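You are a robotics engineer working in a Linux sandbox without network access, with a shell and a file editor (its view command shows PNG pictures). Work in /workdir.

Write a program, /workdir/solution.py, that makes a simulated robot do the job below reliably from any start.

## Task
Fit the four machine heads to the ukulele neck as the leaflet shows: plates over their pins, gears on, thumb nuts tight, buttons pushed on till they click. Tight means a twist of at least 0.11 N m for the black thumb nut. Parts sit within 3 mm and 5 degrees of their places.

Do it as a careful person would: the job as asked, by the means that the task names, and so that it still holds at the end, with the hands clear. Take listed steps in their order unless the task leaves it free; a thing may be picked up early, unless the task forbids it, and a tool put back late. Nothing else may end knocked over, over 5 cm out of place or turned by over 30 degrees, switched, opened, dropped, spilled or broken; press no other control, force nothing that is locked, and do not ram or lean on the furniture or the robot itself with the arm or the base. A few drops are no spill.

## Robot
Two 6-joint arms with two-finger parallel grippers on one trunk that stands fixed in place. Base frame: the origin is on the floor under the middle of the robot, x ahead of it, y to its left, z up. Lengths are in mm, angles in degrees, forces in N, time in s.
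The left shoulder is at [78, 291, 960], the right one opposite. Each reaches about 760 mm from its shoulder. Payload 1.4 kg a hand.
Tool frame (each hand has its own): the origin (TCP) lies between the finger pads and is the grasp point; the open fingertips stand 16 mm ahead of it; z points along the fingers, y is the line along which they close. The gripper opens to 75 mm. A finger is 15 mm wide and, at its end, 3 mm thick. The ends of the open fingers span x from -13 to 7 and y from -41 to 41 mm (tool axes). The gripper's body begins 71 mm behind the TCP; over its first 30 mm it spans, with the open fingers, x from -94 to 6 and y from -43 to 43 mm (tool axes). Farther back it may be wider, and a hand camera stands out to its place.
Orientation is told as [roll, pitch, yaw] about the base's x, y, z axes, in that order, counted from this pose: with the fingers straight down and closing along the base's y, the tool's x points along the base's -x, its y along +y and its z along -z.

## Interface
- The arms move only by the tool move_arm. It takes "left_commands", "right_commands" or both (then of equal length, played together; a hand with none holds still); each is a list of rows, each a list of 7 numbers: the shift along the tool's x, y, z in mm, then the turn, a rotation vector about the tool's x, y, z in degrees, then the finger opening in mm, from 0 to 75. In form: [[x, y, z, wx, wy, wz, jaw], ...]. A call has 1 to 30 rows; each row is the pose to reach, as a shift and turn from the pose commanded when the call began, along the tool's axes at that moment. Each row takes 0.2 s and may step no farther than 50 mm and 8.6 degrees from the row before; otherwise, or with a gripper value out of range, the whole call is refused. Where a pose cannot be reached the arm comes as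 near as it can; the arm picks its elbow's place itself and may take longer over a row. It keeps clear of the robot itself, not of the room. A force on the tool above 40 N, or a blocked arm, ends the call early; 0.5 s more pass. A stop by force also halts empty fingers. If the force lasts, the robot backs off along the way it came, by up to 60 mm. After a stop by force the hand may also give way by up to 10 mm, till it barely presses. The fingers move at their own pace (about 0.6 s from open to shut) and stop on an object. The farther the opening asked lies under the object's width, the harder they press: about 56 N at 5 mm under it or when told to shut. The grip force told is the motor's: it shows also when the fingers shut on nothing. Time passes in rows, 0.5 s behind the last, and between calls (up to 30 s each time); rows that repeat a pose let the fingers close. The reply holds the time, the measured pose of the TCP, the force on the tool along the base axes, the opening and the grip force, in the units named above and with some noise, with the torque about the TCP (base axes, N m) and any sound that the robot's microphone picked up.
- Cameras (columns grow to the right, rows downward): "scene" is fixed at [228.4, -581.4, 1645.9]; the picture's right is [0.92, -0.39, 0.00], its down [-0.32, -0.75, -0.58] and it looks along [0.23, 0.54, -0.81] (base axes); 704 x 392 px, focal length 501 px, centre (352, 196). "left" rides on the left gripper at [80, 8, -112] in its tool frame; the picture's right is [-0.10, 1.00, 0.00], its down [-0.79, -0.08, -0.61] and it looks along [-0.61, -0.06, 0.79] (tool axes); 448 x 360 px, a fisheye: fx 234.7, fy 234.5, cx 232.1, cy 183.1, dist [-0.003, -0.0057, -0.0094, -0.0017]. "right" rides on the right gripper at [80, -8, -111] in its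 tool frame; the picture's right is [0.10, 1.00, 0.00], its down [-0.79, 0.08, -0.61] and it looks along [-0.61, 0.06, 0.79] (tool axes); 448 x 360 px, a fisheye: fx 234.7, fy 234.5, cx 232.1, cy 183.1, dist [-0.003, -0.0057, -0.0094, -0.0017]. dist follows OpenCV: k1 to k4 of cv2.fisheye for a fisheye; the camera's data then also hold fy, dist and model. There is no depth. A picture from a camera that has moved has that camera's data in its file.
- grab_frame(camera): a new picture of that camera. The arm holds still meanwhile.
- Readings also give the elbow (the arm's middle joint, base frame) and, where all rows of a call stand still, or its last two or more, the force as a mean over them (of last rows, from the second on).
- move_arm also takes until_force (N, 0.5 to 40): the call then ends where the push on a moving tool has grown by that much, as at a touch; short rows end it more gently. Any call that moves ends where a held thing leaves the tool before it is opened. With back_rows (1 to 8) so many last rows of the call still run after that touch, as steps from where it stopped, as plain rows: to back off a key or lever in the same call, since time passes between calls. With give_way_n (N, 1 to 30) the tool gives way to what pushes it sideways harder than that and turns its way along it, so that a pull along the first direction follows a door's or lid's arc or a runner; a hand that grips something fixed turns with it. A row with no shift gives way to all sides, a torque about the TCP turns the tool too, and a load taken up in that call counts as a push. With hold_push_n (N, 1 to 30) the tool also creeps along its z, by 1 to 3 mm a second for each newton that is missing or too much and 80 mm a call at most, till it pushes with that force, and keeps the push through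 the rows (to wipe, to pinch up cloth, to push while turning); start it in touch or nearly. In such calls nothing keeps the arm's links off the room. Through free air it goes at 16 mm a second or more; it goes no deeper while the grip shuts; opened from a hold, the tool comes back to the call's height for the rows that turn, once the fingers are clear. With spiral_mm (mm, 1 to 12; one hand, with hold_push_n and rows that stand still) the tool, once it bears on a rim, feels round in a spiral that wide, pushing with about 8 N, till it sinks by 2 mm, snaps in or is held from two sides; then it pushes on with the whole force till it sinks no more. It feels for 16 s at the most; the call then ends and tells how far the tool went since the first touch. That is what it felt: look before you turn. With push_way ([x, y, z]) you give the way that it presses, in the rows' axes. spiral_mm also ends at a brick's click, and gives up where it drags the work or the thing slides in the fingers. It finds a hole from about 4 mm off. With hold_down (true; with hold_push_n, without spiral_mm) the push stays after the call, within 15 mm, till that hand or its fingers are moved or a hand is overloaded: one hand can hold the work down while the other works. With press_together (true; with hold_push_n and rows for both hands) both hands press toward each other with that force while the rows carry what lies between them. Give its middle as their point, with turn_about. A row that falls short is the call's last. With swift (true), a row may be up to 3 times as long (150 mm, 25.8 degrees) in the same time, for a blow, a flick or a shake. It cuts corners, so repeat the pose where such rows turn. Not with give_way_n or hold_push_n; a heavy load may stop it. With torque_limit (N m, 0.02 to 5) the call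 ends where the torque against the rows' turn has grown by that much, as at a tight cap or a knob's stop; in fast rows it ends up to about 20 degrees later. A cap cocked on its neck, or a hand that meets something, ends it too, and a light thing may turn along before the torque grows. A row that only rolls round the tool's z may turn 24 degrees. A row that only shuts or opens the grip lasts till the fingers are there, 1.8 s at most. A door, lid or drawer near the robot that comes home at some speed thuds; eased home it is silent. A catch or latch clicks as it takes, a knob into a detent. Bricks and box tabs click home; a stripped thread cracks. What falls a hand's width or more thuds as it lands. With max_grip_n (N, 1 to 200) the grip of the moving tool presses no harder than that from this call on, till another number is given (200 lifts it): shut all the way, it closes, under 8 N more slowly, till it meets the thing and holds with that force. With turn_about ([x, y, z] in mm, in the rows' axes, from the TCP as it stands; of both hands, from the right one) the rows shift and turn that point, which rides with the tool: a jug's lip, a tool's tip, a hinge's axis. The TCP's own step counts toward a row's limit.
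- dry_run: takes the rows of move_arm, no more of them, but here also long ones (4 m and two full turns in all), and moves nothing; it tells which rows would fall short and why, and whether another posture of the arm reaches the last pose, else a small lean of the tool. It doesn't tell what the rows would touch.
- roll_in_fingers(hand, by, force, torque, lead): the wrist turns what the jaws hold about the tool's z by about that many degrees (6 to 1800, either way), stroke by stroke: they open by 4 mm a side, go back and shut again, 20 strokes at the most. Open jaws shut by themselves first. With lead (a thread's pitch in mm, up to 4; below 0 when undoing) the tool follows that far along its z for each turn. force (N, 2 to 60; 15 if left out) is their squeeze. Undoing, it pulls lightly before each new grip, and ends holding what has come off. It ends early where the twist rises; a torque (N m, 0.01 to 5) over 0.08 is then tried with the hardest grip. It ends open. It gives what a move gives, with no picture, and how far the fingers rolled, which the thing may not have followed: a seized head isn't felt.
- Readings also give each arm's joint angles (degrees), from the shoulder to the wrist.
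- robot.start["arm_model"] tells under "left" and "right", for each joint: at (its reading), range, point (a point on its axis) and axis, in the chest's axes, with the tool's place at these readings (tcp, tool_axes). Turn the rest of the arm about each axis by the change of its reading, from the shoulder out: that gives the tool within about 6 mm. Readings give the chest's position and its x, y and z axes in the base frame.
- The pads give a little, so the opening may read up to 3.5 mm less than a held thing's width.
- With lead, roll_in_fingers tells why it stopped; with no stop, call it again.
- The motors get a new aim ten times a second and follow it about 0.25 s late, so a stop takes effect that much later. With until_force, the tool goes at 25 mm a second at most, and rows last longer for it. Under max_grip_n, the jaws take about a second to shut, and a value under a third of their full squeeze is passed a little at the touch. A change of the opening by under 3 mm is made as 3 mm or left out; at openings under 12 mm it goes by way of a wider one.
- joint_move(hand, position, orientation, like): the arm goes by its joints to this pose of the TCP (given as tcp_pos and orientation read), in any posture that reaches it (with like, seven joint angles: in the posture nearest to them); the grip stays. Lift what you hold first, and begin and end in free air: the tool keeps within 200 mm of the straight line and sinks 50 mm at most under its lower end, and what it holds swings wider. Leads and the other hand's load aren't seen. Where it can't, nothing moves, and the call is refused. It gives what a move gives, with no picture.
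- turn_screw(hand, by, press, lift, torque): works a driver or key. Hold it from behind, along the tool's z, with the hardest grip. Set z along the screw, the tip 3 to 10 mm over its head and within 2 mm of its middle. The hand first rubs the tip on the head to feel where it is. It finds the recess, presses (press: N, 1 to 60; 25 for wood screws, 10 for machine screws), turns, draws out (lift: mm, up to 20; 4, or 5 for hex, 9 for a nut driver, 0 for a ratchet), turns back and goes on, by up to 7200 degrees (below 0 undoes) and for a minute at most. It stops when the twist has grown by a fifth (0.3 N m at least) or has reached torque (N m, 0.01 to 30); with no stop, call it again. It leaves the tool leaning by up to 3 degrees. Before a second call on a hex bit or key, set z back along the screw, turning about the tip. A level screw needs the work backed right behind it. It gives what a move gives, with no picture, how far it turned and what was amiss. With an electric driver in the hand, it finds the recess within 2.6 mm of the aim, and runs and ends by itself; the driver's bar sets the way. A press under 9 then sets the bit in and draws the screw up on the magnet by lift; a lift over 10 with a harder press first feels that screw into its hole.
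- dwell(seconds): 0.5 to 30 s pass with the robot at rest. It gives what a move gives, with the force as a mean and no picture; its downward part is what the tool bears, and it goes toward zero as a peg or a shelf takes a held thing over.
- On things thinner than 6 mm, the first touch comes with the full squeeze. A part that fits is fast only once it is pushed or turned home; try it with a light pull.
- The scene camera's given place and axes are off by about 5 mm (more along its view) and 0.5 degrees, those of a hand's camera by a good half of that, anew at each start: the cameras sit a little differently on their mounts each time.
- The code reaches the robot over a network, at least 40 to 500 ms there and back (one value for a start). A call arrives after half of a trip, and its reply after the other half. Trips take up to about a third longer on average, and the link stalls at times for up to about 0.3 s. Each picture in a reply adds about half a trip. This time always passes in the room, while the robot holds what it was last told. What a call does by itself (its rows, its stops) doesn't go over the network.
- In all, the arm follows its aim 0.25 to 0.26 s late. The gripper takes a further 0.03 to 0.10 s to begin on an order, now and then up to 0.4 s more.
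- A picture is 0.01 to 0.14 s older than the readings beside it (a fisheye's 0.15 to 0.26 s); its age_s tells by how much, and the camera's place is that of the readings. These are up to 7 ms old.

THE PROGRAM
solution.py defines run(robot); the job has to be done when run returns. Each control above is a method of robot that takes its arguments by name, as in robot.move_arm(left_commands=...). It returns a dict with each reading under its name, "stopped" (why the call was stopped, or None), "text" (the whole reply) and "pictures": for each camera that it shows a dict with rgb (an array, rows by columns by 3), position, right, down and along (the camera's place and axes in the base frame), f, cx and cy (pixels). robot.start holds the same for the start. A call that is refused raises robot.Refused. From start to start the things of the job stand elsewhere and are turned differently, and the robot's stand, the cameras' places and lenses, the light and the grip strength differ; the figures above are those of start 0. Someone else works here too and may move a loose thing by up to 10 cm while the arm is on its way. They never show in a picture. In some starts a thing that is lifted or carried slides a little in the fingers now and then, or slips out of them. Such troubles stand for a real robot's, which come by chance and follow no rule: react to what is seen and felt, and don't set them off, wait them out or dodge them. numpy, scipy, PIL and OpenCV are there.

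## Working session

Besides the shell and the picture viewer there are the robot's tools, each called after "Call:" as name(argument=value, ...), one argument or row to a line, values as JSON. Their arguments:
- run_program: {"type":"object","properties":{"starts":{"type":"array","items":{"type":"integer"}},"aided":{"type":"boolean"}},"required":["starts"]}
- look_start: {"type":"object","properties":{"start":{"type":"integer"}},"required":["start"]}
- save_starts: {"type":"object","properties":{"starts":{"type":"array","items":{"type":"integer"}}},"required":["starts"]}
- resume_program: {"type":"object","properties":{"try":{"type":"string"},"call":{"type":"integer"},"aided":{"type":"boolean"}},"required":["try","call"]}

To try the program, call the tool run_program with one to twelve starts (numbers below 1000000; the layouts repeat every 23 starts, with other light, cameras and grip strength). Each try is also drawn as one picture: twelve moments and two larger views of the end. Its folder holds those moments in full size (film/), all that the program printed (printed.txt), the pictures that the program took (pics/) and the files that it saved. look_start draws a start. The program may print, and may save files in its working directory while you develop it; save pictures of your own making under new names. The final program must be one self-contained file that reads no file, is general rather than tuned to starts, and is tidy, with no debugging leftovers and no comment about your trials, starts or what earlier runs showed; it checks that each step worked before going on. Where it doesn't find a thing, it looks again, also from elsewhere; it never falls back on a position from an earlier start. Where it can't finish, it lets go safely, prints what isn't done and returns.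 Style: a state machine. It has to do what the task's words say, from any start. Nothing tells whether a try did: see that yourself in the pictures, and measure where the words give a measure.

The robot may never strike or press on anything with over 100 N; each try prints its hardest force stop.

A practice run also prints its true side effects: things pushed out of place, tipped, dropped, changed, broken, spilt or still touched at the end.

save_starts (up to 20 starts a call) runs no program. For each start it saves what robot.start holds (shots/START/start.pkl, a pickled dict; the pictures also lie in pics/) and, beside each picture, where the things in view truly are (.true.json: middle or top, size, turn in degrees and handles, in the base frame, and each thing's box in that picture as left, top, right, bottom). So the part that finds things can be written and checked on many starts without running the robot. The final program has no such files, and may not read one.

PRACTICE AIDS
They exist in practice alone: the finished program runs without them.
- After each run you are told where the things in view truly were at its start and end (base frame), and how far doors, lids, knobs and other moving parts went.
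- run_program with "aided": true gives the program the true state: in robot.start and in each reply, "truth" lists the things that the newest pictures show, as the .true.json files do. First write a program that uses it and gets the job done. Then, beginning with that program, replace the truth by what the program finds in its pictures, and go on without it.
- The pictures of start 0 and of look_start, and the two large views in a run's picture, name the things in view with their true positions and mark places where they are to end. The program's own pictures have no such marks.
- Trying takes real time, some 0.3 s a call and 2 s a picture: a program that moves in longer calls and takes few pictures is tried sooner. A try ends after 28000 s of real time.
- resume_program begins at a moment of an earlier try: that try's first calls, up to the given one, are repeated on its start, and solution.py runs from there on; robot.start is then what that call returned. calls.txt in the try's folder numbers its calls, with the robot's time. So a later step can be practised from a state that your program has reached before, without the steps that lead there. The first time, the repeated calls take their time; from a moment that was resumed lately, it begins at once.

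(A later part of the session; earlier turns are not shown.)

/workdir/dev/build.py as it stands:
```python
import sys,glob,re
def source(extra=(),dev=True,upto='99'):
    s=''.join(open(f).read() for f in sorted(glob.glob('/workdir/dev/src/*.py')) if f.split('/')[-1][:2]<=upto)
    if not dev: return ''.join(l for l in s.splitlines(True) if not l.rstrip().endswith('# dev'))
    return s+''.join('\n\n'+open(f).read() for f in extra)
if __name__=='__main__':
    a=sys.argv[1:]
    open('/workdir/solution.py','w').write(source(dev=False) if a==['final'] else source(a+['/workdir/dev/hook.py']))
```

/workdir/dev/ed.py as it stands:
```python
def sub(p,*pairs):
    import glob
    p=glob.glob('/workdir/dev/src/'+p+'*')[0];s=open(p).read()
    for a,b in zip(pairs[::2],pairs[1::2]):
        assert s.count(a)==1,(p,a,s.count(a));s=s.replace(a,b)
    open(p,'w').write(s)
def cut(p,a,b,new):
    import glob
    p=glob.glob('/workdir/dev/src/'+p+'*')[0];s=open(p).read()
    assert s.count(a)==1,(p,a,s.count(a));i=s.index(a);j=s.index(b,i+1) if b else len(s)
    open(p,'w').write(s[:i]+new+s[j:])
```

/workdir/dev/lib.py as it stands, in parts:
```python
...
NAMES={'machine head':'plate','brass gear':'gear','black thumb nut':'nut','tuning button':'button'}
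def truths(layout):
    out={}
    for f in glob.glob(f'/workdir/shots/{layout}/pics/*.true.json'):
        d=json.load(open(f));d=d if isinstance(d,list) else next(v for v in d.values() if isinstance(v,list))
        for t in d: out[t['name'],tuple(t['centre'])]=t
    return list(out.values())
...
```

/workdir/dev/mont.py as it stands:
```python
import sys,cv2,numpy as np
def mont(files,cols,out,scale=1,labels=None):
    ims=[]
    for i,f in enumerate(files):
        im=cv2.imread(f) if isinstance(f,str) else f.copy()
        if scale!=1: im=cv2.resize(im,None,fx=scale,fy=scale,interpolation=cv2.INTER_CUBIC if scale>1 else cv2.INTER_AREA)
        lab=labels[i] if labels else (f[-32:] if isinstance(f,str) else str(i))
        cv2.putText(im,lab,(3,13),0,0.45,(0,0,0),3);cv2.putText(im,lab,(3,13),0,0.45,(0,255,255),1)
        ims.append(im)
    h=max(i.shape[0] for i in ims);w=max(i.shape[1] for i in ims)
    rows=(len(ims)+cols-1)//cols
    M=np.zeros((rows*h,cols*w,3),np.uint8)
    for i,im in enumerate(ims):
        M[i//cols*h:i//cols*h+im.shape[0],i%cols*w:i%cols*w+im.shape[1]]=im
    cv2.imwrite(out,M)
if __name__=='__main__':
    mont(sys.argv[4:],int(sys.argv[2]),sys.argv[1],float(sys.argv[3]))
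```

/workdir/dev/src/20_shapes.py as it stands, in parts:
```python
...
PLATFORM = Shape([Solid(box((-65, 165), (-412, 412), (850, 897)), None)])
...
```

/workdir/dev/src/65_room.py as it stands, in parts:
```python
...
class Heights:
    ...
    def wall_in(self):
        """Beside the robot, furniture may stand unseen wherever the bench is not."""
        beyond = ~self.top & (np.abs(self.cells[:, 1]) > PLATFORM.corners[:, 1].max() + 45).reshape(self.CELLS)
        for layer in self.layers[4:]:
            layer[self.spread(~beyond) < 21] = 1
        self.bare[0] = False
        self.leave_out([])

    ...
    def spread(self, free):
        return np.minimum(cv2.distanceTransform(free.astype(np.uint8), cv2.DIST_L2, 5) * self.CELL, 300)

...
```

```bash
cd /workdir && cat dev/src/82_slide.py; cat dev/t28.py; cat dev/lib.py; cat dev/map.py
```

```text
# --------------------------------------------------------------- sliding parts out of corners


@dataclass
class Slide:
    """An arm's pose with a fingertip on a part's top, that point of the tool, where it presses, and the way to go."""
    arm: Arm = None
    hand: np.ndarray = None
    toe: np.ndarray = None
    aside: np.ndarray = None
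    shift: np.ndarray = None
    cost: float = np.inf


def pokes(arm, part, aside):
    """The shut hand in all manner of attitudes with its lowest point on a part, those points, and what speaks against each.

    A gear is drawn by a corner that dips into its hole, a nut by a level edge that hooks over its rim."""
    place, options = top_of(part) + aside, grid(np.arange(-50, 71, 4), span(45, 9), span(108, 18))
    hands = spin(2, bearing(place - arm.linkage.foot)) @ spin(1, 180 - options[:, 0]) @ spin(0, options[:, 1]) @ spin(2, options[:, 2])
    heights = carry(hands, SHUT_TOES)[..., 2]
    heights -= heights.min(1, keepdims=True)
    toes, sharpness = np.exp(-heights) @ SHUT_TOES / np.exp(-heights).sum(1, keepdims=True), np.sort(heights)[:, 1]
    if aside[2]:
        taste = 10 * np.linalg.norm(hands[:, :2, 2] - 0.75 * unit(aside[:2]), axis=1) + sharpness
    else:
        taste = (180 - lean_of(hands)) / 15 + 3 * np.maximum(3 - sharpness, 0) * (part.kind == "gear")
    return frame(place) @ hands @ frame(-toes), toes, taste


def toeholds(part, shifts):
    """Where a fingertip may press, told from the middle of a part's top, and what speaks against it for each shift.

    A nut does not follow a fingertip on its top: it is raked by its far rim. On a gear, the fingertip
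    is best set down beyond the hole, so that it slips in on its way."""
    if part.shape is SHAPES["nut"]:
        ways = np.pad(circle(1, len(HEADINGS)), ((0, 0), (0, 1)))
        return [(2 * DOWN - 12 * way, np.where(unit(shifts) @ way > 0.99, 20, np.inf)) for way in ways]
    asides = np.pad(circle(6.3, 8), ((1, 0), (0, 1)))
    pull = unit(shifts) * (part.shape is SHAPES["gear"])
    return [(aside, np.linalg.norm(aside) * (5 if part.is_tipped else 0.6) + pull @ aside) for aside in asides]


def ways_out(shop, part):
    """Shifts along the bench by which a part meets nothing and ends on bare wood, and the costs of taking it there."""
    lengths = np.arange(10, 201, 10)
    shifts = np.pad(circle(1, len(HEADINGS)), ((0, 0), (0, 1)))[:, None] * lengths[:, None]
    points = np.pad(shifts, ((0, 0), (1, 0), (0, 0)))[:, :, None] + carry(part.pose, part.shape.dots)
    local = carry(inverse(shop.neck.pose), points)
    room = np.minimum(shop.distances(points), box_distance(local[..., :2], (-30, -400), (30, 90)))
    room = np.minimum(room, shop.from_parts(points, [part] + [other for other in shop.parts if other.trust < 0.4])).min(-1)
    free = np.cumprod(room[:, 1:] > np.minimum(room[:, :1] - 1, 5), axis=1) > 0
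    free &= shop.heights.at(shop.heights.spread(shop.heights.bare), part.middle + shifts) > part.shape.radius
    free &= np.isin(lengths, (30, 50, 70, 100, 130, 160, 200))
    shifts, room = shifts[free], room[:, 1:][free]
    if not len(shifts):
        return shifts, np.zeros(0)
    taking = [grasp_costs(shop, part, frame(shifts * share) @ part.pose, finished=True).min((0, 2, 3)) for share in (0.8, 1)]
    return shifts, np.max(taking, axis=0) + np.linalg.norm(shifts, axis=1) / 25 + np.maximum(14 - room, 0) / 2


def plan_slide(shop, part):
    """The best way to slide a part, with a fingertip on its top, to where a hand can take it."""
    def hindrance(arm, ways):
        return awkwardness(shop, arm, ways + [raised(ways[-1], 22)], 0, part, least=-1)

    (shifts, onward), best = ways_out(shop, part), Slide()
    if not len(shifts):
        return best
    options = sorted(((aside, onward + cost) for aside, cost in toeholds(part, shifts)), key=lambda option: option[1].min())
    for (aside, after), arm in itertools.product(options, shop.arms):
        if not after.min() + 5 < best.cost:
            break
        hands, toes, taste = pokes(arm, part, aside)
        first = hindrance(arm, [hands]) + taste
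        kept = np.argsort(first)[:min(np.isfinite(first).sum(), 40)]
        for number in np.argsort(after)[:20]:
            if len(kept) and first.min() + 2 + after[number] < best.cost:
                ways = [frame(shifts[number] * share) @ hands[kept] for share in np.linspace(0, 1, 6)]
                cost = hindrance(arm, ways) + first[kept] + after[number]
                if cost.min() < best.cost:
                    best = Slide(arm, hands[kept[cost.argmin()]], toes[kept[cost.argmin()]], aside, shifts[number], cost.min())
    return best


def drag(shop, part, plan, shift):
    """Put the fingertip on the part and draw it along."""
    arm, place = plan.arm, top_of(part) + plan.aside
    hand = frame(place - carry(plan.hand, plan.toe)) @ plan.hand
    for height in (8, 3):
        arm.glide(raised(hand, height), plan.toe)
    arm.glide(hand, plan.toe, 3 * DOWN)
    toe = carry(inverse(part.pose) @ arm.pose, plan.toe)
    note("poke", toe, plan.aside, arm.force)  # dev
    missed = toe[2] < traits(part).top[2] - 6 and not plan.aside[2]
    if not missed:
        place, shares = carry(arm.pose, plan.toe), np.linspace(0, 1, int(np.linalg.norm(shift) / 5) + 2)
        q = arm.model.joints_for(frame(np.outer(shares, shift)) @ hand)
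        arm.play([row + arm.strain(row, plan.toe, 3.5 * DOWN + 1.2 * unit(shift)) for row in q])
        moved = (carry(arm.pose, plan.toe) - place) * (1, 1, 0)
        note("slid", moved, shift, arm.force)  # dev
        lay(shop, part, frame(moved) @ part.pose, 2)
        arm.move([arm.model.q])
    arm.lift(22)
    if missed:
        raise Missing(f"the fingertip finds no {KINDS[part.kind].name}")


def slide(shop, part, plan):
    """Slide a part in strides, looking after each whether it has come along."""
    goal, stride, shape = part.middle + plan.shift, 20 if part.kind == "nut" else 70, part.shape
    for _ in range(int(np.linalg.norm(plan.shift) / stride) + 3):
        left = (goal - part.middle) * (1, 1, 0)
        if np.linalg.norm(left) < 10 or part.shape is not shape or unit(left) @ unit(plan.shift) < 0.7:
            break
        drag(shop, part, plan, unit(left) * min(np.linalg.norm(left), stride))
        view, part.is_shy = shop.look(plan.arm), False
        if (plan.aside[2] or shop.shows(view, part)) and not confirm(shop, view, part, 3):
            raise Missing(f"the {KINDS[part.kind].name} has not come along")


def sweeps(shop, part):
    """A plate's ways, from above to above, on which its shaft's end sweeps a part out, and what speaks against each."""
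    shifts, onward = ways_out(shop, part)
    if not np.isfinite(onward.min(initial=np.inf)):
        raise Trouble(f"there is no way out for the {KINDS[part.kind].name}")
    numbers, sides, pitches = grid(np.argsort(onward)[:4], (-90, 90), np.arange(10, 46, 5)).T
    shifts, onward = shifts[numbers.astype(int)], onward[numbers.astype(int)]
    facing = flat(*part.middle[:2], shop.bench.pose[2, 3] + 2) @ spin(2, bearing(shifts) + sides)
    plates = facing @ flat(-8, 0) @ spin(1, -pitches) @ frame(-SHAFT_TIP)
    out, back = 10 * facing[:, :3, 0], -(part.shape.radius + 7) * unit(shifts)
    stops = [back + out - 45 * DOWN, back + out, *np.linspace(back, back + shifts + 6 * unit(shifts), 6)]
    ways = frame(np.array(stops + [stop + shifts for stop in stops[1::-1]])) @ plates
    dots = carry(ways, SHAPES["plate"].dots)
    room = np.minimum(shop.distances(dots), shop.from_parts(dots, [part])).min((0, 2))
    room = np.minimum(room, shop.beside_neck(dots[[0, -1]]).min((0, 2)))
    return ways, onward + np.where(room > -2, (6 - np.minimum(room, 6)) ** 2 / 3, np.inf) + pitches / 8


def plan_rake(shop, part):
    """How to take a loose plate so that it can sweep a part out, and which one."""
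    (ways, costs), kind = sweeps(shop, part), KINDS["plate"]
    hands = ways[:, None, None] @ grip_pose(kind.pinch, kind.turns[:, None], TILTS)[:, :, None]
    using = np.array([awkwardness(shop, arm, hands, kind.width, part, least=-1) + costs for arm in shop.arms]).min(-1)
    plans = [(plan_move(shop, plate, plate.pose, int(plate.balks), fitting=using[:, None]), plate) for plate in shop.loose(["plate"], LIKELY)]
    plans = [(plan, plate) for plan, plate in plans if np.isfinite(plan.cost)]
    if not plans:
        raise Trouble(f"nothing gets at the {KINDS[part.kind].name}")
    return min(plans, key=lambda pair: pair[0].cost)


def sweep(shop, arm, part):
    """Sweep a part out from under the headstock's edge with the shaft of the held plate."""
    ways, costs = sweeps(shop, part)
    costs += awkwardness(shop, arm, hand_for(arm, ways), KINDS["plate"].width, part, least=-2)
    if not np.isfinite(costs.min()):
        raise Trouble(f"the plate's shaft does not get at the {KINDS[part.kind].name}")
    way = ways[:, costs.argmin()]
    shop.travel(arm, hand_for(arm, way[0]))
    check_hold(shop, arm)
    hands, point = hand_for(arm, way), carry(arm.held.seen_from(arm.model), SHAFT_TIP)
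    for hand in hands[1:3]:
        arm.glide(hand, point, step=5)
        note("sweep at", twist_of(inverse(hand) @ arm.pose), arm.force)  # dev
    rows = arm.between(arm.model.joints_for(hands[3:-2]), 5)
    arm.play(arm.rocked([row + arm.strain(row, point, DOWN) for row in rows], point))
    note("swept to", twist_of(inverse(hands[-3]) @ arm.pose), arm.force)  # dev
    arm.move(arm.model.joints_for(hands[-2:]), step=8)
    lay(shop, part, way[-1] @ inverse(way[0]) @ part.pose, 2)


def wanted_room(shop, button, homes, most):
    """How far the leaflet should go back for a hand to bring the buttons to their homes."""
    local, costs = shop.leaflet.local, []
    for distance in np.unique(np.clip((0, 20, 32, 42), 0, max(most, 0))):
        shop.leaflet.local = local @ flat(distance, 0)
        cost = grasp_costs(shop, button, homes, KINDS["button"].entry).min((0, 2, 3)).max()
        costs.append((min(cost, 60) + 6 * (distance > 0) + distance / 10, distance))
    shop.leaflet.local = local
    return min(costs)[1]


def plan_push(shop, distance):
    """The arm and its pose with the shut fingers on the leaflet, as squarely on its middle as may be."""
    options, way = grid(span(40, 20), (70, 100, 130), span(60, 15), (25, 38, 50)), shop.leaflet.pose[:3, 0]
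    places = carry(shop.leaflet.pose @ spin(1, 30), np.c_[np.zeros(len(options)), options[:, :2]])
    hands = hand_pose(places, bearing(way) + options[:, 2], options[:, 3])
    costs = []
    for arm in shop.arms:
        q = arm.model.joints_for(frame(np.outer((-25, distance + 25), way))[:, None] @ hands)
        spare, room = arm.linkage.spare(q).min(0), shop.clearance(arm, q[0], 0)
        taste = (np.abs(options - (0, 100, 0, 38)) / (10, 30, 20, 12)).sum(1)
        costs.append(np.where((spare > 3) & (room > 15), taste + 20 / np.clip(spare, 3, 25), np.inf))
    if not np.isfinite(np.min(costs)):
        raise Trouble("no hand gets at the leaflet")
    side, option = np.unravel_index(np.argmin(costs), np.shape(costs))
    note("PUSH AT", side, options[option], distance)  # dev
    return shop.arms[side], hands[option]


def push_leaflet(shop, arm, hand, distance):
    """Push the leaflet back a little."""
    leaflet = shop.leaflet
    place, way = carry(hand, TIP), leaflet.pose[:3, 0]
    before = frame(-20 * way - 15 * DOWN) @ hand
    shop.park(shop.other(arm))
    shop.travel(arm, before, 0)
    shop.look(arm)
    for depth in np.arange(-10, distance + 25, 5):
        arm.glide(frame(depth * way) @ hand)
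        moved = (carry(arm.pose, TIP) - place) @ way
        note("LEAF", depth, moved, arm.force)  # dev
        if moved > distance - 4 or np.linalg.norm(arm.force) > 9:
            break
    leaflet.put(shop.bench, leaflet.seen_from(shop.bench) @ flat(max(moved, 0), 0), [3, 3, 0, 0, 0, 1.5])
    arm.glide(before, step=8)
    shop.measure(shop.look(arm), leaflet, 0.4)
    note("LEAFLET", twist_of(leaflet.seen_from(shop.neck)))  # dev
from lib import *
shop=load_shop(14)
def why(arm,hand,gap,part):
    q=arm.model.joints_for(hand);b=hand_balls(gap);P=carry(arm.model.pose_at(q),b[:,:3])
    plat=box_distance(P,PLATFORM.corners.min(0),PLATFORM.corners.max(0))-8-b[:,3];h=shop.heights.distance(P)-b[:,3]
    e,w=(l[:3,3] for l in arm.linkage.links(q)[:2]);F=np.stack([w,(3*w+e)/4])
    loc=carry(inverse(shop.leaflet.pose@spin(1,30)),np.vstack([P,F]));lf=box_distance(loc,(0,-210,-100),(150,210,297))
    return f'spare {arm.linkage.spare(q):.0f} plat {plat.min():.0f} {b[plat.argmin()]} heights {h.min():.0f} {b[h.argmin()]} fore {shop.distances(F).min()-50:.0f} leaf {(lf[:-2]-b[:,3]).min():.0f} {lf[-2:].min()-50:.0f} all {shop.clearance(arm,q,gap,part,True):.0f}'
arm=shop.arms[1]
p=min(shop.loose(['plate']),key=lambda p:p.middle[0]);print(p.middle,yaw_of(p.pose),shop.bench.pose[2,3])
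for turn in (0,180):
  for tilt in (0,5,10,15,20,25):
    g=Grasp(arm,turn,tilt,18)
    for up in (0,56): print(turn,tilt,up,why(arm,raised(g.pose(p),up),18,p)) if turn==0 or tilt==10 else 0
b=shop.loose(['button'])[0]
for seat in (2,3):
  home=shop.neck.pose@SEATS[seat]@frame(KINDS['button'].home)
  for tilt in (-10,0,10,20,30):
    hand=grip_pose(carry(home,KINDS['button'].pinch),yaw_of(home)+180,tilt);print(seat,tilt,why(arm,frame(home[:3,:3]@(-15,0,0))@hand,41,b))
import os;os.environ.setdefault("OMP_NUM_THREADS","1");os.environ.setdefault("OPENBLAS_NUM_THREADS","1")
import sys,json,pickle,time,os,glob
sys.path.insert(0,'/workdir/dev')
from build import source
from mont import mont
_own=os.environ.get('SOL')
if _own: exec(compile(open(glob.glob(f'/workdir/runs/{_own}*')[0]+'/solution.py').read().split('import pickle as _pickle')[0],'own.py','exec'))
else: exec(compile(source(),'solution.py','exec'))
np.set_printoptions(suppress=True,precision=2,linewidth=190)
_LOG=[(0,0,{})]
def note(*a,**k): pass
def trace(*a,**k): pass
def overlay(rgb,uv,size=380,cols=None,half=None):
    m=(uv.min(0)+uv.max(0))/2;h=half or np.clip(np.ptp(uv,axis=0).max()/2+8,20,230);z=size/2/h
    M=np.array([[-z,0,size/2+z*m[0]],[0,-z,size/2+z*m[1]]]);im=cv2.warpAffine(np.ascontiguousarray(rgb[...,::-1]),M,(size,size),flags=cv2.INTER_CUBIC)
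    for i,p in enumerate(uv@M[:,:2].T+M[:,2]):
        if cols is not False: cv2.circle(im,tuple((p*16).astype(int)),18,(0,255,0) if cols is None else cols[i],-1,cv2.LINE_AA,4)
    return im
def show(tr,pose,size=380,half=None,dots=True):
    P,N,M=tr.outline(pose)
    rgb=(255*(tr.picture.light/255)**(1/2.2)).round().astype(np.uint8)
    if len(P)<2: return cv2.resize(rgb[::-1,::-1,::-1],(size,size))
    uv,n=tr.pixels(pose,P,N);d,w=tr.picture.edges(uv,n,M,1.5)
    return overlay(rgb,uv,size,dots and [(0,255,0) if a>.3 and abs(b)<1.2 else (255,0,255) for a,b in zip(w,d)],half)
def sheet(ims,cols=5,path='/workdir/out/m.png'):
    ims=list(ims)
    while len(ims)%cols and len(ims)>cols: ims.append(0*ims[0])
    cv2.imwrite(path,np.vstack([np.hstack(ims[i:i+cols]) for i in range(0,len(ims),cols)]))
def label(im,text):
    for k,t in enumerate(text.split('\n')): cv2.putText(im,t,(3,14+15*k),0,.45,(255,255,0),1,cv2.LINE_AA)
    return im
def cases(pattern='*',**want):
    return [c for f in sorted(glob.glob(f'/workdir/out/cases/{pattern}.pkl')) for c in pickle.load(open(f,'rb')) if all(c[k]==v for k,v in want.items())]
def case_tracker(c,shape):
    pic=Picture(dict(c['data'],rgb=cv2.imread(c['file'])[...,::-1].copy()),c['colour'],0)
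    table=dict(SHAPES,NECK=NECK,LEAFLET=LEAFLET,PLATFORM=PLATFORM,fingers=finger_shape(round(c['gap'],1)))
    return Tracker(pic,shape,[(table[n],p) for n,p in c['screens']])
def plot(series,size=(250,230),title='',lim=None):
    "series: list of (x,y) arrays"
    im=np.full((size[1],size[0],3),40,np.uint8);X=np.concatenate([np.ravel(s[0]) for s in series]);Y=np.concatenate([np.ravel(s[1]) for s in series])
    lo,hi=(np.array([X.min(),Y.min()]),np.array([X.max(),Y.max()])) if lim is None else map(np.array,lim)
    f=lambda x,y:np.c_[10+(x-lo[0])/(hi[0]-lo[0]+1e-9)*(size[0]-20),size[1]-10-(y-lo[1])/(hi[1]-lo[1]+1e-9)*(size[1]-45)].astype(np.int32)
    cv2.polylines(im,[f(np.array([lo[0],hi[0]]),np.zeros(2)),f(np.zeros(2),np.array([lo[1],hi[1]]))],False,(90,90,90))
    for (x,y),c in zip(series,itertools.cycle([(0,255,0),(0,160,255),(255,200,0),(255,0,255),(255,255,255),(0,0,255)])):
        p=f(np.asarray(x),np.asarray(y));cv2.polylines(im,[p],False,c,1,cv2.LINE_AA)
        for a in p: cv2.circle(im,tuple(map(int,a)),2,c,-1)
    cv2.rectangle(im,(0,0),size,(0,0,0),2)
    return label(im,f'{title}\nx {lo[0]:.1f}..{hi[0]:.1f} y {lo[1]:.2f}..{hi[1]:.2f}')
def load_shop(layout):
    "a shop as surveyed, without views"
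    s=pickle.load(open(f'/workdir/out/shops/{layout}.pkl','rb'))
    class R: start=s['start']
    shop=Shop(R())
    for k,v in s['arms'].items(): shop.belief.mean[shop.belief.blocks[k]]=v
    shop.bench=Thing(shop.belief,'bench',None,None,s['bench'],np.zeros(6))
    shop.neck=Thing(shop.belief,'neck',NECK,shop.bench,inverse(s['bench'])@s['neck'],np.zeros(6))
    shop.leaflet=Thing(shop.belief,'leaflet',LEAFLET,shop.bench,inverse(s['bench'])@s['leaflet'],np.zeros(6))
    for kind,pose,trust in s['parts']:
        p=Thing(shop.belief,kind,SHAPES[kind],shop.bench,inverse(s['bench'])@pose,np.zeros(6));p.trust=trust;shop.parts.append(p)
    shop.heights=Heights.__new__(Heights);shop.heights.__dict__.update(s['heights'])
    if hasattr(Heights,"wall_in"): shop.heights.wall_in()
    return shop
NAMES={'machine head':'plate','brass gear':'gear','black thumb nut':'nut','tuning button':'button'}
def truths(layout):
    out={}
    for f in glob.glob(f'/workdir/shots/{layout}/pics/*.true.json'):
        d=json.load(open(f));d=d if isinstance(d,list) else next(v for v in d.values() if isinstance(v,list))
        for t in d: out[t['name'],tuple(t['centre'])]=t
    return list(out.values())
def load_views(layout,when='late'):
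    s=pickle.load(open(f'/workdir/out/shops/v{layout}.pkl','rb'));w=s[when]
    class R: start=s['start']
    shop=Shop(R())
    for k,v in w['arms'].items(): shop.belief.mean[shop.belief.blocks[k]]=v
    shop.bench=Thing(shop.belief,'bench',None,None,w['bench'],np.zeros(6))
    shop.neck=Thing(shop.belief,'neck',NECK,shop.bench,inverse(w['bench'])@w['neck'],np.zeros(6))
    for c in s['views'][:w['count']]:
        arm=shop.arms[SIDES.index(c['side'])];v=View(Picture(dict(c['data'],rgb=cv2.imread(c['file'])[...,::-1].copy()),c['colour']),arm)
        v.q=c['q'];v.fingers=finger_shape(round(c['gap'],1));v.n=c['n'];v.anchored=True;shop.survey.append(v)
    return shop
"python3 dev/map.py L x y half ... top view of what the shop knows"
from lib import *
ims=[]
A=list(map(int,sys.argv[1:]))
for L,x,y,h in zip(*[iter(A)]*4):
    shop=load_shop(L);H=shop.heights;S=500;z=S/2/h
    px=grid(np.arange(S),np.arange(S));w=np.c_[x-(px[:,0]-S/2)/z,y-(px[:,1]-S/2)/z]
    top=sum(H.at(l,w)*1.0 for l in H.layers);im=np.zeros((S*S,3));im[:]=60;im[H.at(H.bare,w)]=(110,150,170)
    hi=np.max([H.at(l,w)*(k+1) for k,l in enumerate(H.layers)],0);im[hi>0]=cv2.applyColorMap((hi*20).astype(np.uint8)[:,None],cv2.COLORMAP_JET)[hi>0,0]
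    im=im.reshape(S,S,3).astype(np.uint8);f=lambda p:np.c_[S/2-(p[:,1]-y)*z,S/2-(p[:,0]-x)*z].astype(np.int32)
    for sh,p,c in [(NECK,shop.neck.pose,(40,60,160)),(LEAFLET,shop.leaflet.pose,(255,255,255)),(PLATFORM,np.eye(4),(0,0,0))]+[(p.shape,p.pose,(0,255,0) if p.trust>.55 else (255,0,255)) for p in shop.parts]:
        for s in sh.body: cv2.polylines(im,[cv2.convexHull(f(carry(p,s.corners)))],True,c,1,cv2.LINE_AA)
    for p in shop.parts: cv2.putText(im,f'{p.kind[0]}{p.trust:.2f}',tuple(map(int,f(p.middle[None])[0]+(8,-8))),0,.4,(255,255,255),1,cv2.LINE_AA)
    for a in shop.arms: cv2.circle(im,tuple(map(int,f(a.linkage.foot[None])[0])),8,(0,0,255),-1)
    ims.append(label(im,f'L{L}'))
sheet(ims,3)
```

```bash
cd /workdir && python3 dev/map.py 14 150 -450 300 ; grep -n "PLATFORM" dev/src/20_shapes.py; cat dev/t27.py
```

```text
133:PLATFORM = Shape([Solid(box((-65, 165), (-412, 412), (850, 897)), None)])
from lib import *
for run in ('029_start37','034_start60','021_start14'):
    start,log=pickle.load(open(f'runs/{run}/log.pkl','rb'));L=Linkage(start,'right');print(run,L.foot,L.drop,L.tool)
    for n,(nm,kw,r) in enumerate(log,1):
        if nm=='move_arm' and 'right_commands' in kw and 'refused' not in r:
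            q=L.joints(read_pose(r,'right'));e,w,t=L.links(q);f=lambda p:(p[...,0]-7)*.79+(p[...,1]+567)*.61
            b=hand_balls(0);P=carry(t,b[:,:3]);k=(f(P)-b[:,3]).argmin()
            if f(w[:3,3])<115 or r['stopped']: print(' ',n,q.round(),'wrist',w[:3,3].round(),'d',f(w[:3,3]).round(),'hand',(f(P[k])-b[k,3]).round(),b[k],P[k,2].round(),(r['stopped'] or '')[30:85])
```

View /workdir/out/m.png

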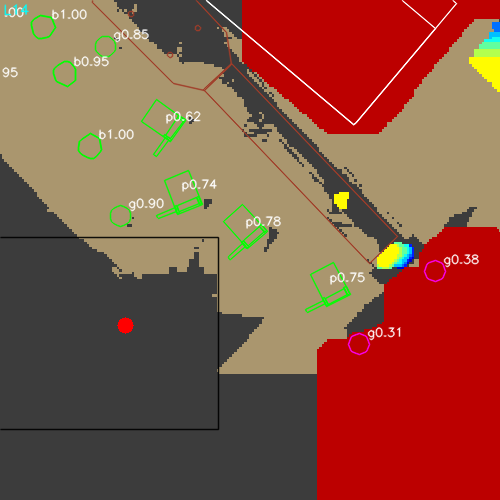

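```bash
cd /workdir && ls shots/14/pics shots/9/pics; python3 - <<'E'
import sys;sys.path.insert(0,'dev')
from lib import *
for L in range(23):
    T=truths(L)
    near=[(t['name'][:14],[round(c) for c in t['centre'][:2]]) for t in T if t['name'] in NAMES and abs(t['centre'][1])>440]
    if near: print(L,near)
E
```

```text
shots/14/pics:
000_left.json
000_left.png
000_left.true.json
000_right.json
000_right.png
000_right.true.json
000_scene.json
000_scene.png
000_scene.true.json

shots/9/pics:
000_left.json
000_left.png
000_left.true.json
000_right.json
000_right.png
000_right.true.json
000_scene.json
000_scene.png
000_scene.true.json
14 [('machine head', [111, -538])]
18 [('brass gear', [540, 454])]
```

```bash
cd /workdir && sed -i 's/    if hasattr(Heights,"wall_in"): shop.heights.wall_in()/    if os.environ.get("WALL"): shop.heights.wall_in()/' dev/lib.py && python3 dev/t28.py; grep -n "PLAN plate\|SLIDE" runs/034_start60/notes.txt | head -20; grep -n "PLAN plate\|SLIDE" runs/029_start37/notes.txt | head; cat dev/mock.py | head -60
```

```text
[ 103.14 -535.61  745.87] -63.112718364097155 739.7228171482224
0 0 0 spare 47 plat 32 [  86.    0. -119.   24.] heights -12 [-83.  21. -62.  12.] fore 67 leaf 159 225 all -12
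0 0 56 spare 50 plat 42 [  86.    0. -119.   24.] heights 13 [-62.  17. -42.  10.] fore 111 leaf 180 250 all 13
0 5 0 spare 42 plat 22 [  86.    0. -119.   24.] heights -12 [-83.  21. -62.  12.] fore 82 leaf 164 237 all -12
0 5 56 spare 46 plat 30 [  86.    0. -119.   24.] heights 19 [-62.  17. -42.  10.] fore 123 leaf 187 262 all 19
0 10 0 spare 37 plat 13 [  86.    0. -119.   24.] heights -11 [-83.  21. -62.  12.] fore 98 leaf 170 248 all -11
0 10 56 spare 41 plat 18 [  86.    0. -119.   24.] heights 26 [-47.  14. -28.   3.] fore 137 leaf 192 275 all 18
0 15 0 spare 32 plat 5 [  86.    0. -119.   24.] heights -3 [-83.  21. -62.  12.] fore 104 leaf 176 260 all -3
0 15 56 spare 36 plat 7 [  86.    0. -119.   24.] heights 31 [-47.  14. -28.   3.] fore 146 leaf 198 287 all 7
0 20 0 spare 27 plat -1 [  86.    0. -119.   24.] heights 5 [-83.  21. -62.  12.] fore 88 leaf 180 271 all -1
0 20 56 spare 31 plat -2 [  86.    0. -119.   24.] heights 36 [-35.  14. -20.   6.] fore 133 leaf 203 298 all -2
0 25 0 spare 22 plat -3 [  86.    0. -119.   24.] heights 13 [-83.  21. -62.  12.] fore 73 leaf 180 281 all -3
0 25 56 spare 27 plat -9 [  86.    0. -119.   24.] heights 40 [-35.  14. -20.   6.] fore 120 leaf 203 308 all -9
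180 10 0 spare -39 plat 50 [-78. -30. -86.  17.] heights 11 [  86.    0. -119.   24.] fore 95 leaf 177 255 all 11
180 10 56 spare -39 plat 51 [-83. -21. -62.  12.] heights 20 [  86.    0. -119.   24.] fore 136 leaf 195 281 all 20
2 -10 spare -10 plat 279 [  86.    0. -119.   24.] heights 142 [-78.  30. -86.  17.] fore 16 leaf -61 16 all -61
2 0 spare 22 plat 263 [  86.    0. -119.   24.] heights 148 [-83.   32.5 -62.   12. ] fore 43 leaf -51 43 all -51
2 10 spare 38 plat 248 [  86.    0. -119.   24.] heights 159 [-83.   32.5 -62.   12. ] fore 79 leaf -32 79 all -32
2 20 spare 52 plat 235 [  86.    0. -119.   24.] heights 168 [ -3.   30.5 -42.   10. ] fore 112 leaf -13 112 all -13
2 30 spare 66 plat 225 [  86.    0. -119.   24.] heights 167 [ -5.   32.5 -62.   12. ] fore 139 leaf -9 139 all -9
3 -10 spare 14 plat 233 [  86.    0. -119.   24.] heights 195 [-78.  30. -86.  17.] fore 10 leaf -62 10 all -62
3 0 spare 31 plat 214 [  86.    0. -119.   24.] heights 204 [-83.   32.5 -62.   12. ] fore 48 leaf -45 48 all -45
3 10 spare 45 plat 198 [  86.    0. -119.   24.] heights 212 [-83.   32.5 -62.   12. ] fore 85 leaf -26 85 all -26
3 20 spare 60 plat 186 [  86.    0. -119.   24.] heights 218 [-83.   32.5 -62.   12. ] fore 119 leaf -7 119 all -7
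3 30 spare 64 plat 176 [  86.    0. -119.   24.] heights 228 [-83.   32.5 -62.   12. ] fore 147 leaf -3 147 all -3
73:[85 t=270] PLAN plate 0 [ 102.58 -539.35  751.07] left 0.0 -30.0 True inf inf [ 433.58 -305.78  795.11] 0 0
74:[85 t=270] SLIDE 9.11 [-48.3   12.94   0.  ] [0. 0. 0.]
82:[95 t=309] PLAN plate 0 [ 102.91 -538.19  751.07] left 0.0 -30.0 True inf inf [ 433.58 -305.78  795.11] 0 0
83:[95 t=309] SLIDE 9.2 [-48.3   12.94   0.  ] [0. 0. 0.]
91:[105 t=347] PLAN plate 0 [ 299.03 -341.68  751.07] right 0.0 15.0 True 7.41 4.16 [ 433.58 -305.78  795.11] 0 0
128:[130 t=404] PLAN plate 1 [ 213.92 -361.93  750.69] left 0.0 -30.0 True inf inf [ 385.03 -353.47  794.76] 0 0
129:[130 t=404] SLIDE 10.15 [60.62 35.    0.  ] [0. 0. 0.]
141:[141 t=437] PLAN plate 1 [ 275.12 -328.01  750.19] right 0.0 10.0 True 6.41 2.4 [ 385.05 -353.97  794.24] 0 0
172:[161 t=487] PLAN plate 2 [ 169.23 -438.8   749.91] left 0.0 -30.0 True inf inf [ 466.   -339.23  793.79] 0 0
173:[161 t=487] SLIDE 16.4 [-154.55  -41.41    0.  ] [0. 0. 0.]
184:[171 t=523] PLAN plate 2 [ 171.57 -438.33  750.19] left 0.0 -30.0 True inf inf [ 466.02 -339.15  794.06] 0 0
185:[171 t=523] SLIDE 16.39 [-154.55  -41.41    0.  ] [0. 0. 0.]
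201:[188 t=582] PLAN plate 2 [ 107.17 -538.35  750.2 ] left 0.0 -30.0 True inf inf [ 466.35 -339.2   794.08] 0 0
202:[188 t=582] SLIDE 8.7 [-50.   0.   0.] [0. 0. 0.]
231:[232 t=733] PLAN plate 3 [  79.11 -458.04  750.32] right 0.0 -20.0 False 23.56 8.77 [ 308.91 -169.26  744.17] 0 0
238:[243 t=788] PLAN plate 3 [  77.62 -458.74  750.32] right 0.0 -20.0 False 23.72 8.94 [ 308.91 -169.26  744.17] 0 0
251:[259 t=837] PLAN plate 3 [ 316.14 -176.77  749.79] right 180.0 10.0 True 6.32 2.3 [ 417.26 -387.27  793.68] 0 0
42:[61 t=218] PLAN plate 0 [ 296.64 -338.8   746.76] right 0.0 10.0 True 5.75 3.24 [ 433.8 -304.7  790.4] -46.01
72:[80 t=266] PLAN plate 1 [ 102.17 -537.16  746.48] right 0.0 15.0 True 8.05 5.1 [ 384.78 -351.65  790.15] -45.98
89:[100 t=320] PLAN plate 1 [ 101.86 -530.32  747.26] right 0.0 10.0 True 17.07 14.56 [ 384.27 -352.27  790.92] -46.1
117:[121 t=383] PLAN plate 2 [ 168.4  -436.56  747.57] left 0.0 -30.0 True inf inf [ 464.73 -338.64  791.23] 133.85
118:[121 t=383] SLIDE 14.87 [-91.92 -91.92   0.  ]
132:[136 t=430] PLAN plate 2 [  77.37 -526.18  747.87] right 0.0 10.0 False 13.4 2.3 [ 464.   -153.75  741.72] 105.0
146:[151 t=476] PLAN plate 2 [ 466.56 -165.34  748.5 ] right 180.0 10.0 True 4.8 2.3 [ 464.94 -338.16  792.17] 133.86
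176:[172 t=536] PLAN plate 3 [ 214.27 -359.18  748.84] left 0.0 -30.0 True inf inf [ 415.53 -384.32  792.5 ] 134.05
177:[172 t=536] SLIDE 10.16 [60.62 35.    0.  ]
189:[182 t=568] PLAN plate 3 [ 274.15 -324.74  748.49] right 180.0 -10.0 True 11.63 7.21 [ 415.97 -384.41  792.13] 134.1
"state machine on a kinematic fake robot with stubbed vision: catches slips of the pen and planning dead ends"
import lib,sys,random
from lib import *
L=int(sys.argv[1]);P=float(sys.argv[2]) if len(sys.argv)>2 else 0;verbose=len(sys.argv)>3
rnd=random.Random(L)
shop=load_shop(L)
if L==0:
    for k,xy in (('gear',(595,-108)),('nut',(592,35))):
        p=Thing(shop.belief,k,SHAPES[k],shop.bench,flat(*xy),np.zeros(6));p.trust=.8;shop.parts.append(p)
real=[p for k in KINDS for p in sorted(shop.loose([k]),key=lambda p:-p.trust)[:4]]
class Fake:
    class Refused(Exception): pass
    def __init__(s): s.start=shop.robot.start;s.r={k:v for k,v in s.start.items() if k!='pictures'};s.r['stopped']=None;s.rows=0;s.pose={a:read_pose(s.start,a) for a in SIDES};s.strokes=0
    def move_arm(s,**k):
        side='left' if 'left_commands' in k else 'right';rows=np.array(k[side+'_commands']);s.rows+=len(rows)+4
        s.pose[side]=p=s.pose[side]@twisted(rows[-1,:6]);r=dict(s.r)
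        r[side+'_tcp_pos']=p[:3,3];r[side+'_orientation']=Rotation.from_matrix((p@spin(1,-180))[:3,:3]).as_euler('xyz',degrees=True)
        r[side+'_finger_gap']=max(rows[-1,6],KINDS[job.part.kind].width-1.5) if job.part is not None and STATE not in('slide_out','make_room') else rows[-1,6]
        r[side+'_wrist_torque']=[0,0,.3 if STATE=='tighten' or job.turner and job.turner.turned>2200 else 0];r['heard']='snap';r[side+'_force']=[0,0,2.];r['stopped']='force' if rnd.random()<P/25 else None
        if r['stopped'] and rnd.random()<.3: r[side+'_finger_gap']=0
        s.r=r;return r
robot=Fake();shop.robot=robot
for a in shop.arms: a.robot=robot
job=Job.__new__(Job);lib.Shop=lambda r:shop;Job.__init__(job,robot)
STATE=''
def note(*a):
    global STATE
    if a[0]=='STATE': STATE=a[1]
    if a[0]=='PLAN': print(f'{a[1]}{a[2]}',a[3][:2].round().astype(int),f'{a[4][0]}{a[6]:.0f}{"" if a[7] else "via"}:{a[8]:.0f}/{a[9]:.0f}',end=' | ' if not verbose else '\n',flush=True)
    elif a[0]=='RAKE': print(*a,end=' | ')
    elif a[0] in('SLIDE','LEAFLET','PUSH AT'): print(a[0],*[np.round(x) if x is not None else x for x in a[1:]],end=' | ')
    elif a[0]=='shaft gap': print('S',end=' ')
    elif verbose and a[0]=='STATE': print(' >',a[1])
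lib.note=note
class V: anchored=True
lib.survey=lambda s:None;lib.take_stock=lambda *a:[]
type(shop).look=lambda s,arm:V()
type(shop).measure=lambda s,*a,**k:rnd.random()>P
type(shop).shows=lambda s,*a:True
type(shop).note_touch=lambda *a:None
lib.confirm=lambda s,v,p,d=1:rnd.random()>P
def look_round(s,kinds,c,reach,enough):
    found=[p for p in s.loose(kinds,.5)];enough(found);return found
lib.look_round=look_round
def newly_found(s,kind,place):
    back=[p for p in real if p not in s.parts and p.kind==kind];s.parts+=back;return back
lib.newly_found=newly_found
def sight(s):
    s.nut.local=s.seat@frame((0,0,10+max(6-s.turned/360,0)));s.plate.put(shop.neck,s.seat@spin(2,3*(s.pauses==0)),ON_PIN)
NutTurner.sight=sight
lib.Heights=lambda s:s.heights
ButtonPusher.is_captive=(lambda f:lambda s:f(s) or True)(ButtonPusher.is_captive)
Arm.strain=lambda s,*a:np.zeros(6)
t=time.time();print('LAYOUT',L);job.run();print(f'sim {robot.rows*.2:.0f} cpu {time.time()-t:.0f}')
```

View /workdir/shots/14/pics/000_scene.png

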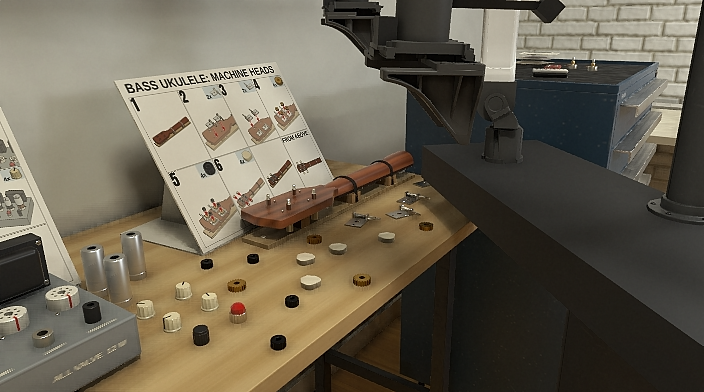

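```bash
cd /workdir && sed -i 's/    if os.environ.get("WALL"): shop.heights.wall_in()/    if hasattr(Heights,"wall_in"): shop.heights.wall_in()/' dev/lib.py && python3 - <<'E'
import sys;sys.path.insert(0,'dev')
from ed import *
sub('65','''        beyond = ~self.top & (np.abs(self.cells[:, 1]) > PLATFORM.corners[:, 1].max() + 45).reshape(self.CELLS)
        for layer in self.layers[4:]:
            layer[self.spread(~beyond) < 21] = 1
''','''        front, side = PLATFORM.corners.max(0)[:2] + 45
        beside = ((self.cells[:, 0] < front) & (np.abs(self.cells[:, 1]) > side)).reshape(self.CELLS)
        for layer in self.layers[4:]:
            layer[beside & ~self.top] = 1
''')
E
python3 dev/t28.py | head -12; python3 dev/map.py 14 150 -450 300; timeout 500 python3 dev/mock.py 14
```

```text
[ 103.14 -535.61  745.87] -63.112718364097155 739.7228171482224
0 0 0 spare 47 plat 32 [  86.    0. -119.   24.] heights -17 [-78. -30. -86.  17.] fore -7 leaf 159 225 all -17
0 0 56 spare 50 plat 42 [  86.    0. -119.   24.] heights -17 [-78. -30. -86.  17.] fore -4 leaf 180 250 all -17
0 5 0 spare 42 plat 22 [  86.    0. -119.   24.] heights -14 [-78. -30. -86.  17.] fore 9 leaf 164 237 all -14
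0 5 56 spare 46 plat 30 [  86.    0. -119.   24.] heights -14 [-78. -30. -86.  17.] fore 12 leaf 187 262 all -14
0 10 0 spare 37 plat 13 [  86.    0. -119.   24.] heights -11 [-83.  21. -62.  12.] fore 25 leaf 170 248 all -11
0 10 56 spare 41 plat 18 [  86.    0. -119.   24.] heights -8 [-78. -30. -86.  17.] fore 28 leaf 192 275 all -8
0 15 0 spare 32 plat 5 [  86.    0. -119.   24.] heights -3 [-83.  21. -62.  12.] fore 23 leaf 176 260 all -3
0 15 56 spare 36 plat 7 [  86.    0. -119.   24.] heights 1 [-83. -21. -62.  12.] fore 26 leaf 198 287 all 1
0 20 0 spare 27 plat -1 [  86.    0. -119.   24.] heights 5 [-83.  21. -62.  12.] fore 24 leaf 180 271 all -1
0 20 56 spare 31 plat -2 [  86.    0. -119.   24.] heights 9 [-83. -21. -62.  12.] fore 26 leaf 203 298 all -2
0 25 0 spare 22 plat -3 [  86.    0. -119.   24.] heights 13 [-83.  21. -62.  12.] fore 28 leaf 180 281 all -3
LAYOUT 14
PUSH AT 1 [  0. 100.   0.  38.] 32.0 | LEAFLET [ 86. -35. -50.   0.  -0.   6.] | gearaside [ 394 -277] r-5via:17/5 | plate0 [ 103 -536] l-30:inf/inf | SLIDE inf None None | approach: no hand can take the machine head plate
plate0 [ 103 -536] l-30:inf/inf | SLIDE inf None None | approach: no hand can take the machine head plate
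plate0 [ 103 -536] l-30:inf/inf | SLIDE inf None None | approach: no hand can take the machine head plate
plate0 [ 295 -339] r10:7/4 | plate1 [ 170 -435] l-30:inf/inf | SLIDE inf None None | approach: no hand can take the machine head plate
plate1 [ 214 -359] l-30:inf/inf | SLIDE 10.0 [50.  0.  0.] [0. 0. 0.] | plate1 [ 264 -359] r10:7/3 | plate2 [ 170 -435] l-30:inf/inf | SLIDE 27.0 [141. 141.   0.] [0. 0. 0.] | plate2 [ 312 -294] r20via:18/4 | plate2 [ 468 -165] r5:7/3 | plate3 [ 103 -536] l-30:inf/inf | SLIDE inf None None | approach: no hand can take the machine head plate
plate3 [ 103 -536] l-30:inf/inf | SLIDE inf None None | approach: no hand can take the machine head plate
plate3 [ 103 -536] l-30:inf/inf | SLIDE inf None None | approach: no hand can take the machine head plate
plate3 [ 103 -536] l-30:inf/inf | SLIDE inf None None | approach: no hand can take the machine head plate
plate3 [ 103 -536] l-30:inf/inf | SLIDE inf None None | approach: no hand can take the machine head plate
plate3 [ 103 -536] l-30:inf/inf | SLIDE inf None None | approach: no hand can take the machine head plate
gear0 [ 520 -137] r10:6/2 | gear1 [ 348 -118] r10:5/2 | gear2 [387 -81] r10:6/2 | nut0 [ 496 -219] r10:5/2 | S nut1 [ 565 -215] r10:5/3 | S nut2 [476  14] r15:5/3 | S button0 [ 418 -202] r10:5/2 | button1 [ 421 -125] r10:5/2 | button2 [ 361 -229] r20:7/3 | Not done: machine head plate 4, brass gear 4, thumb nut 4, tuning button 4
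sim 1553 cpu 41
```

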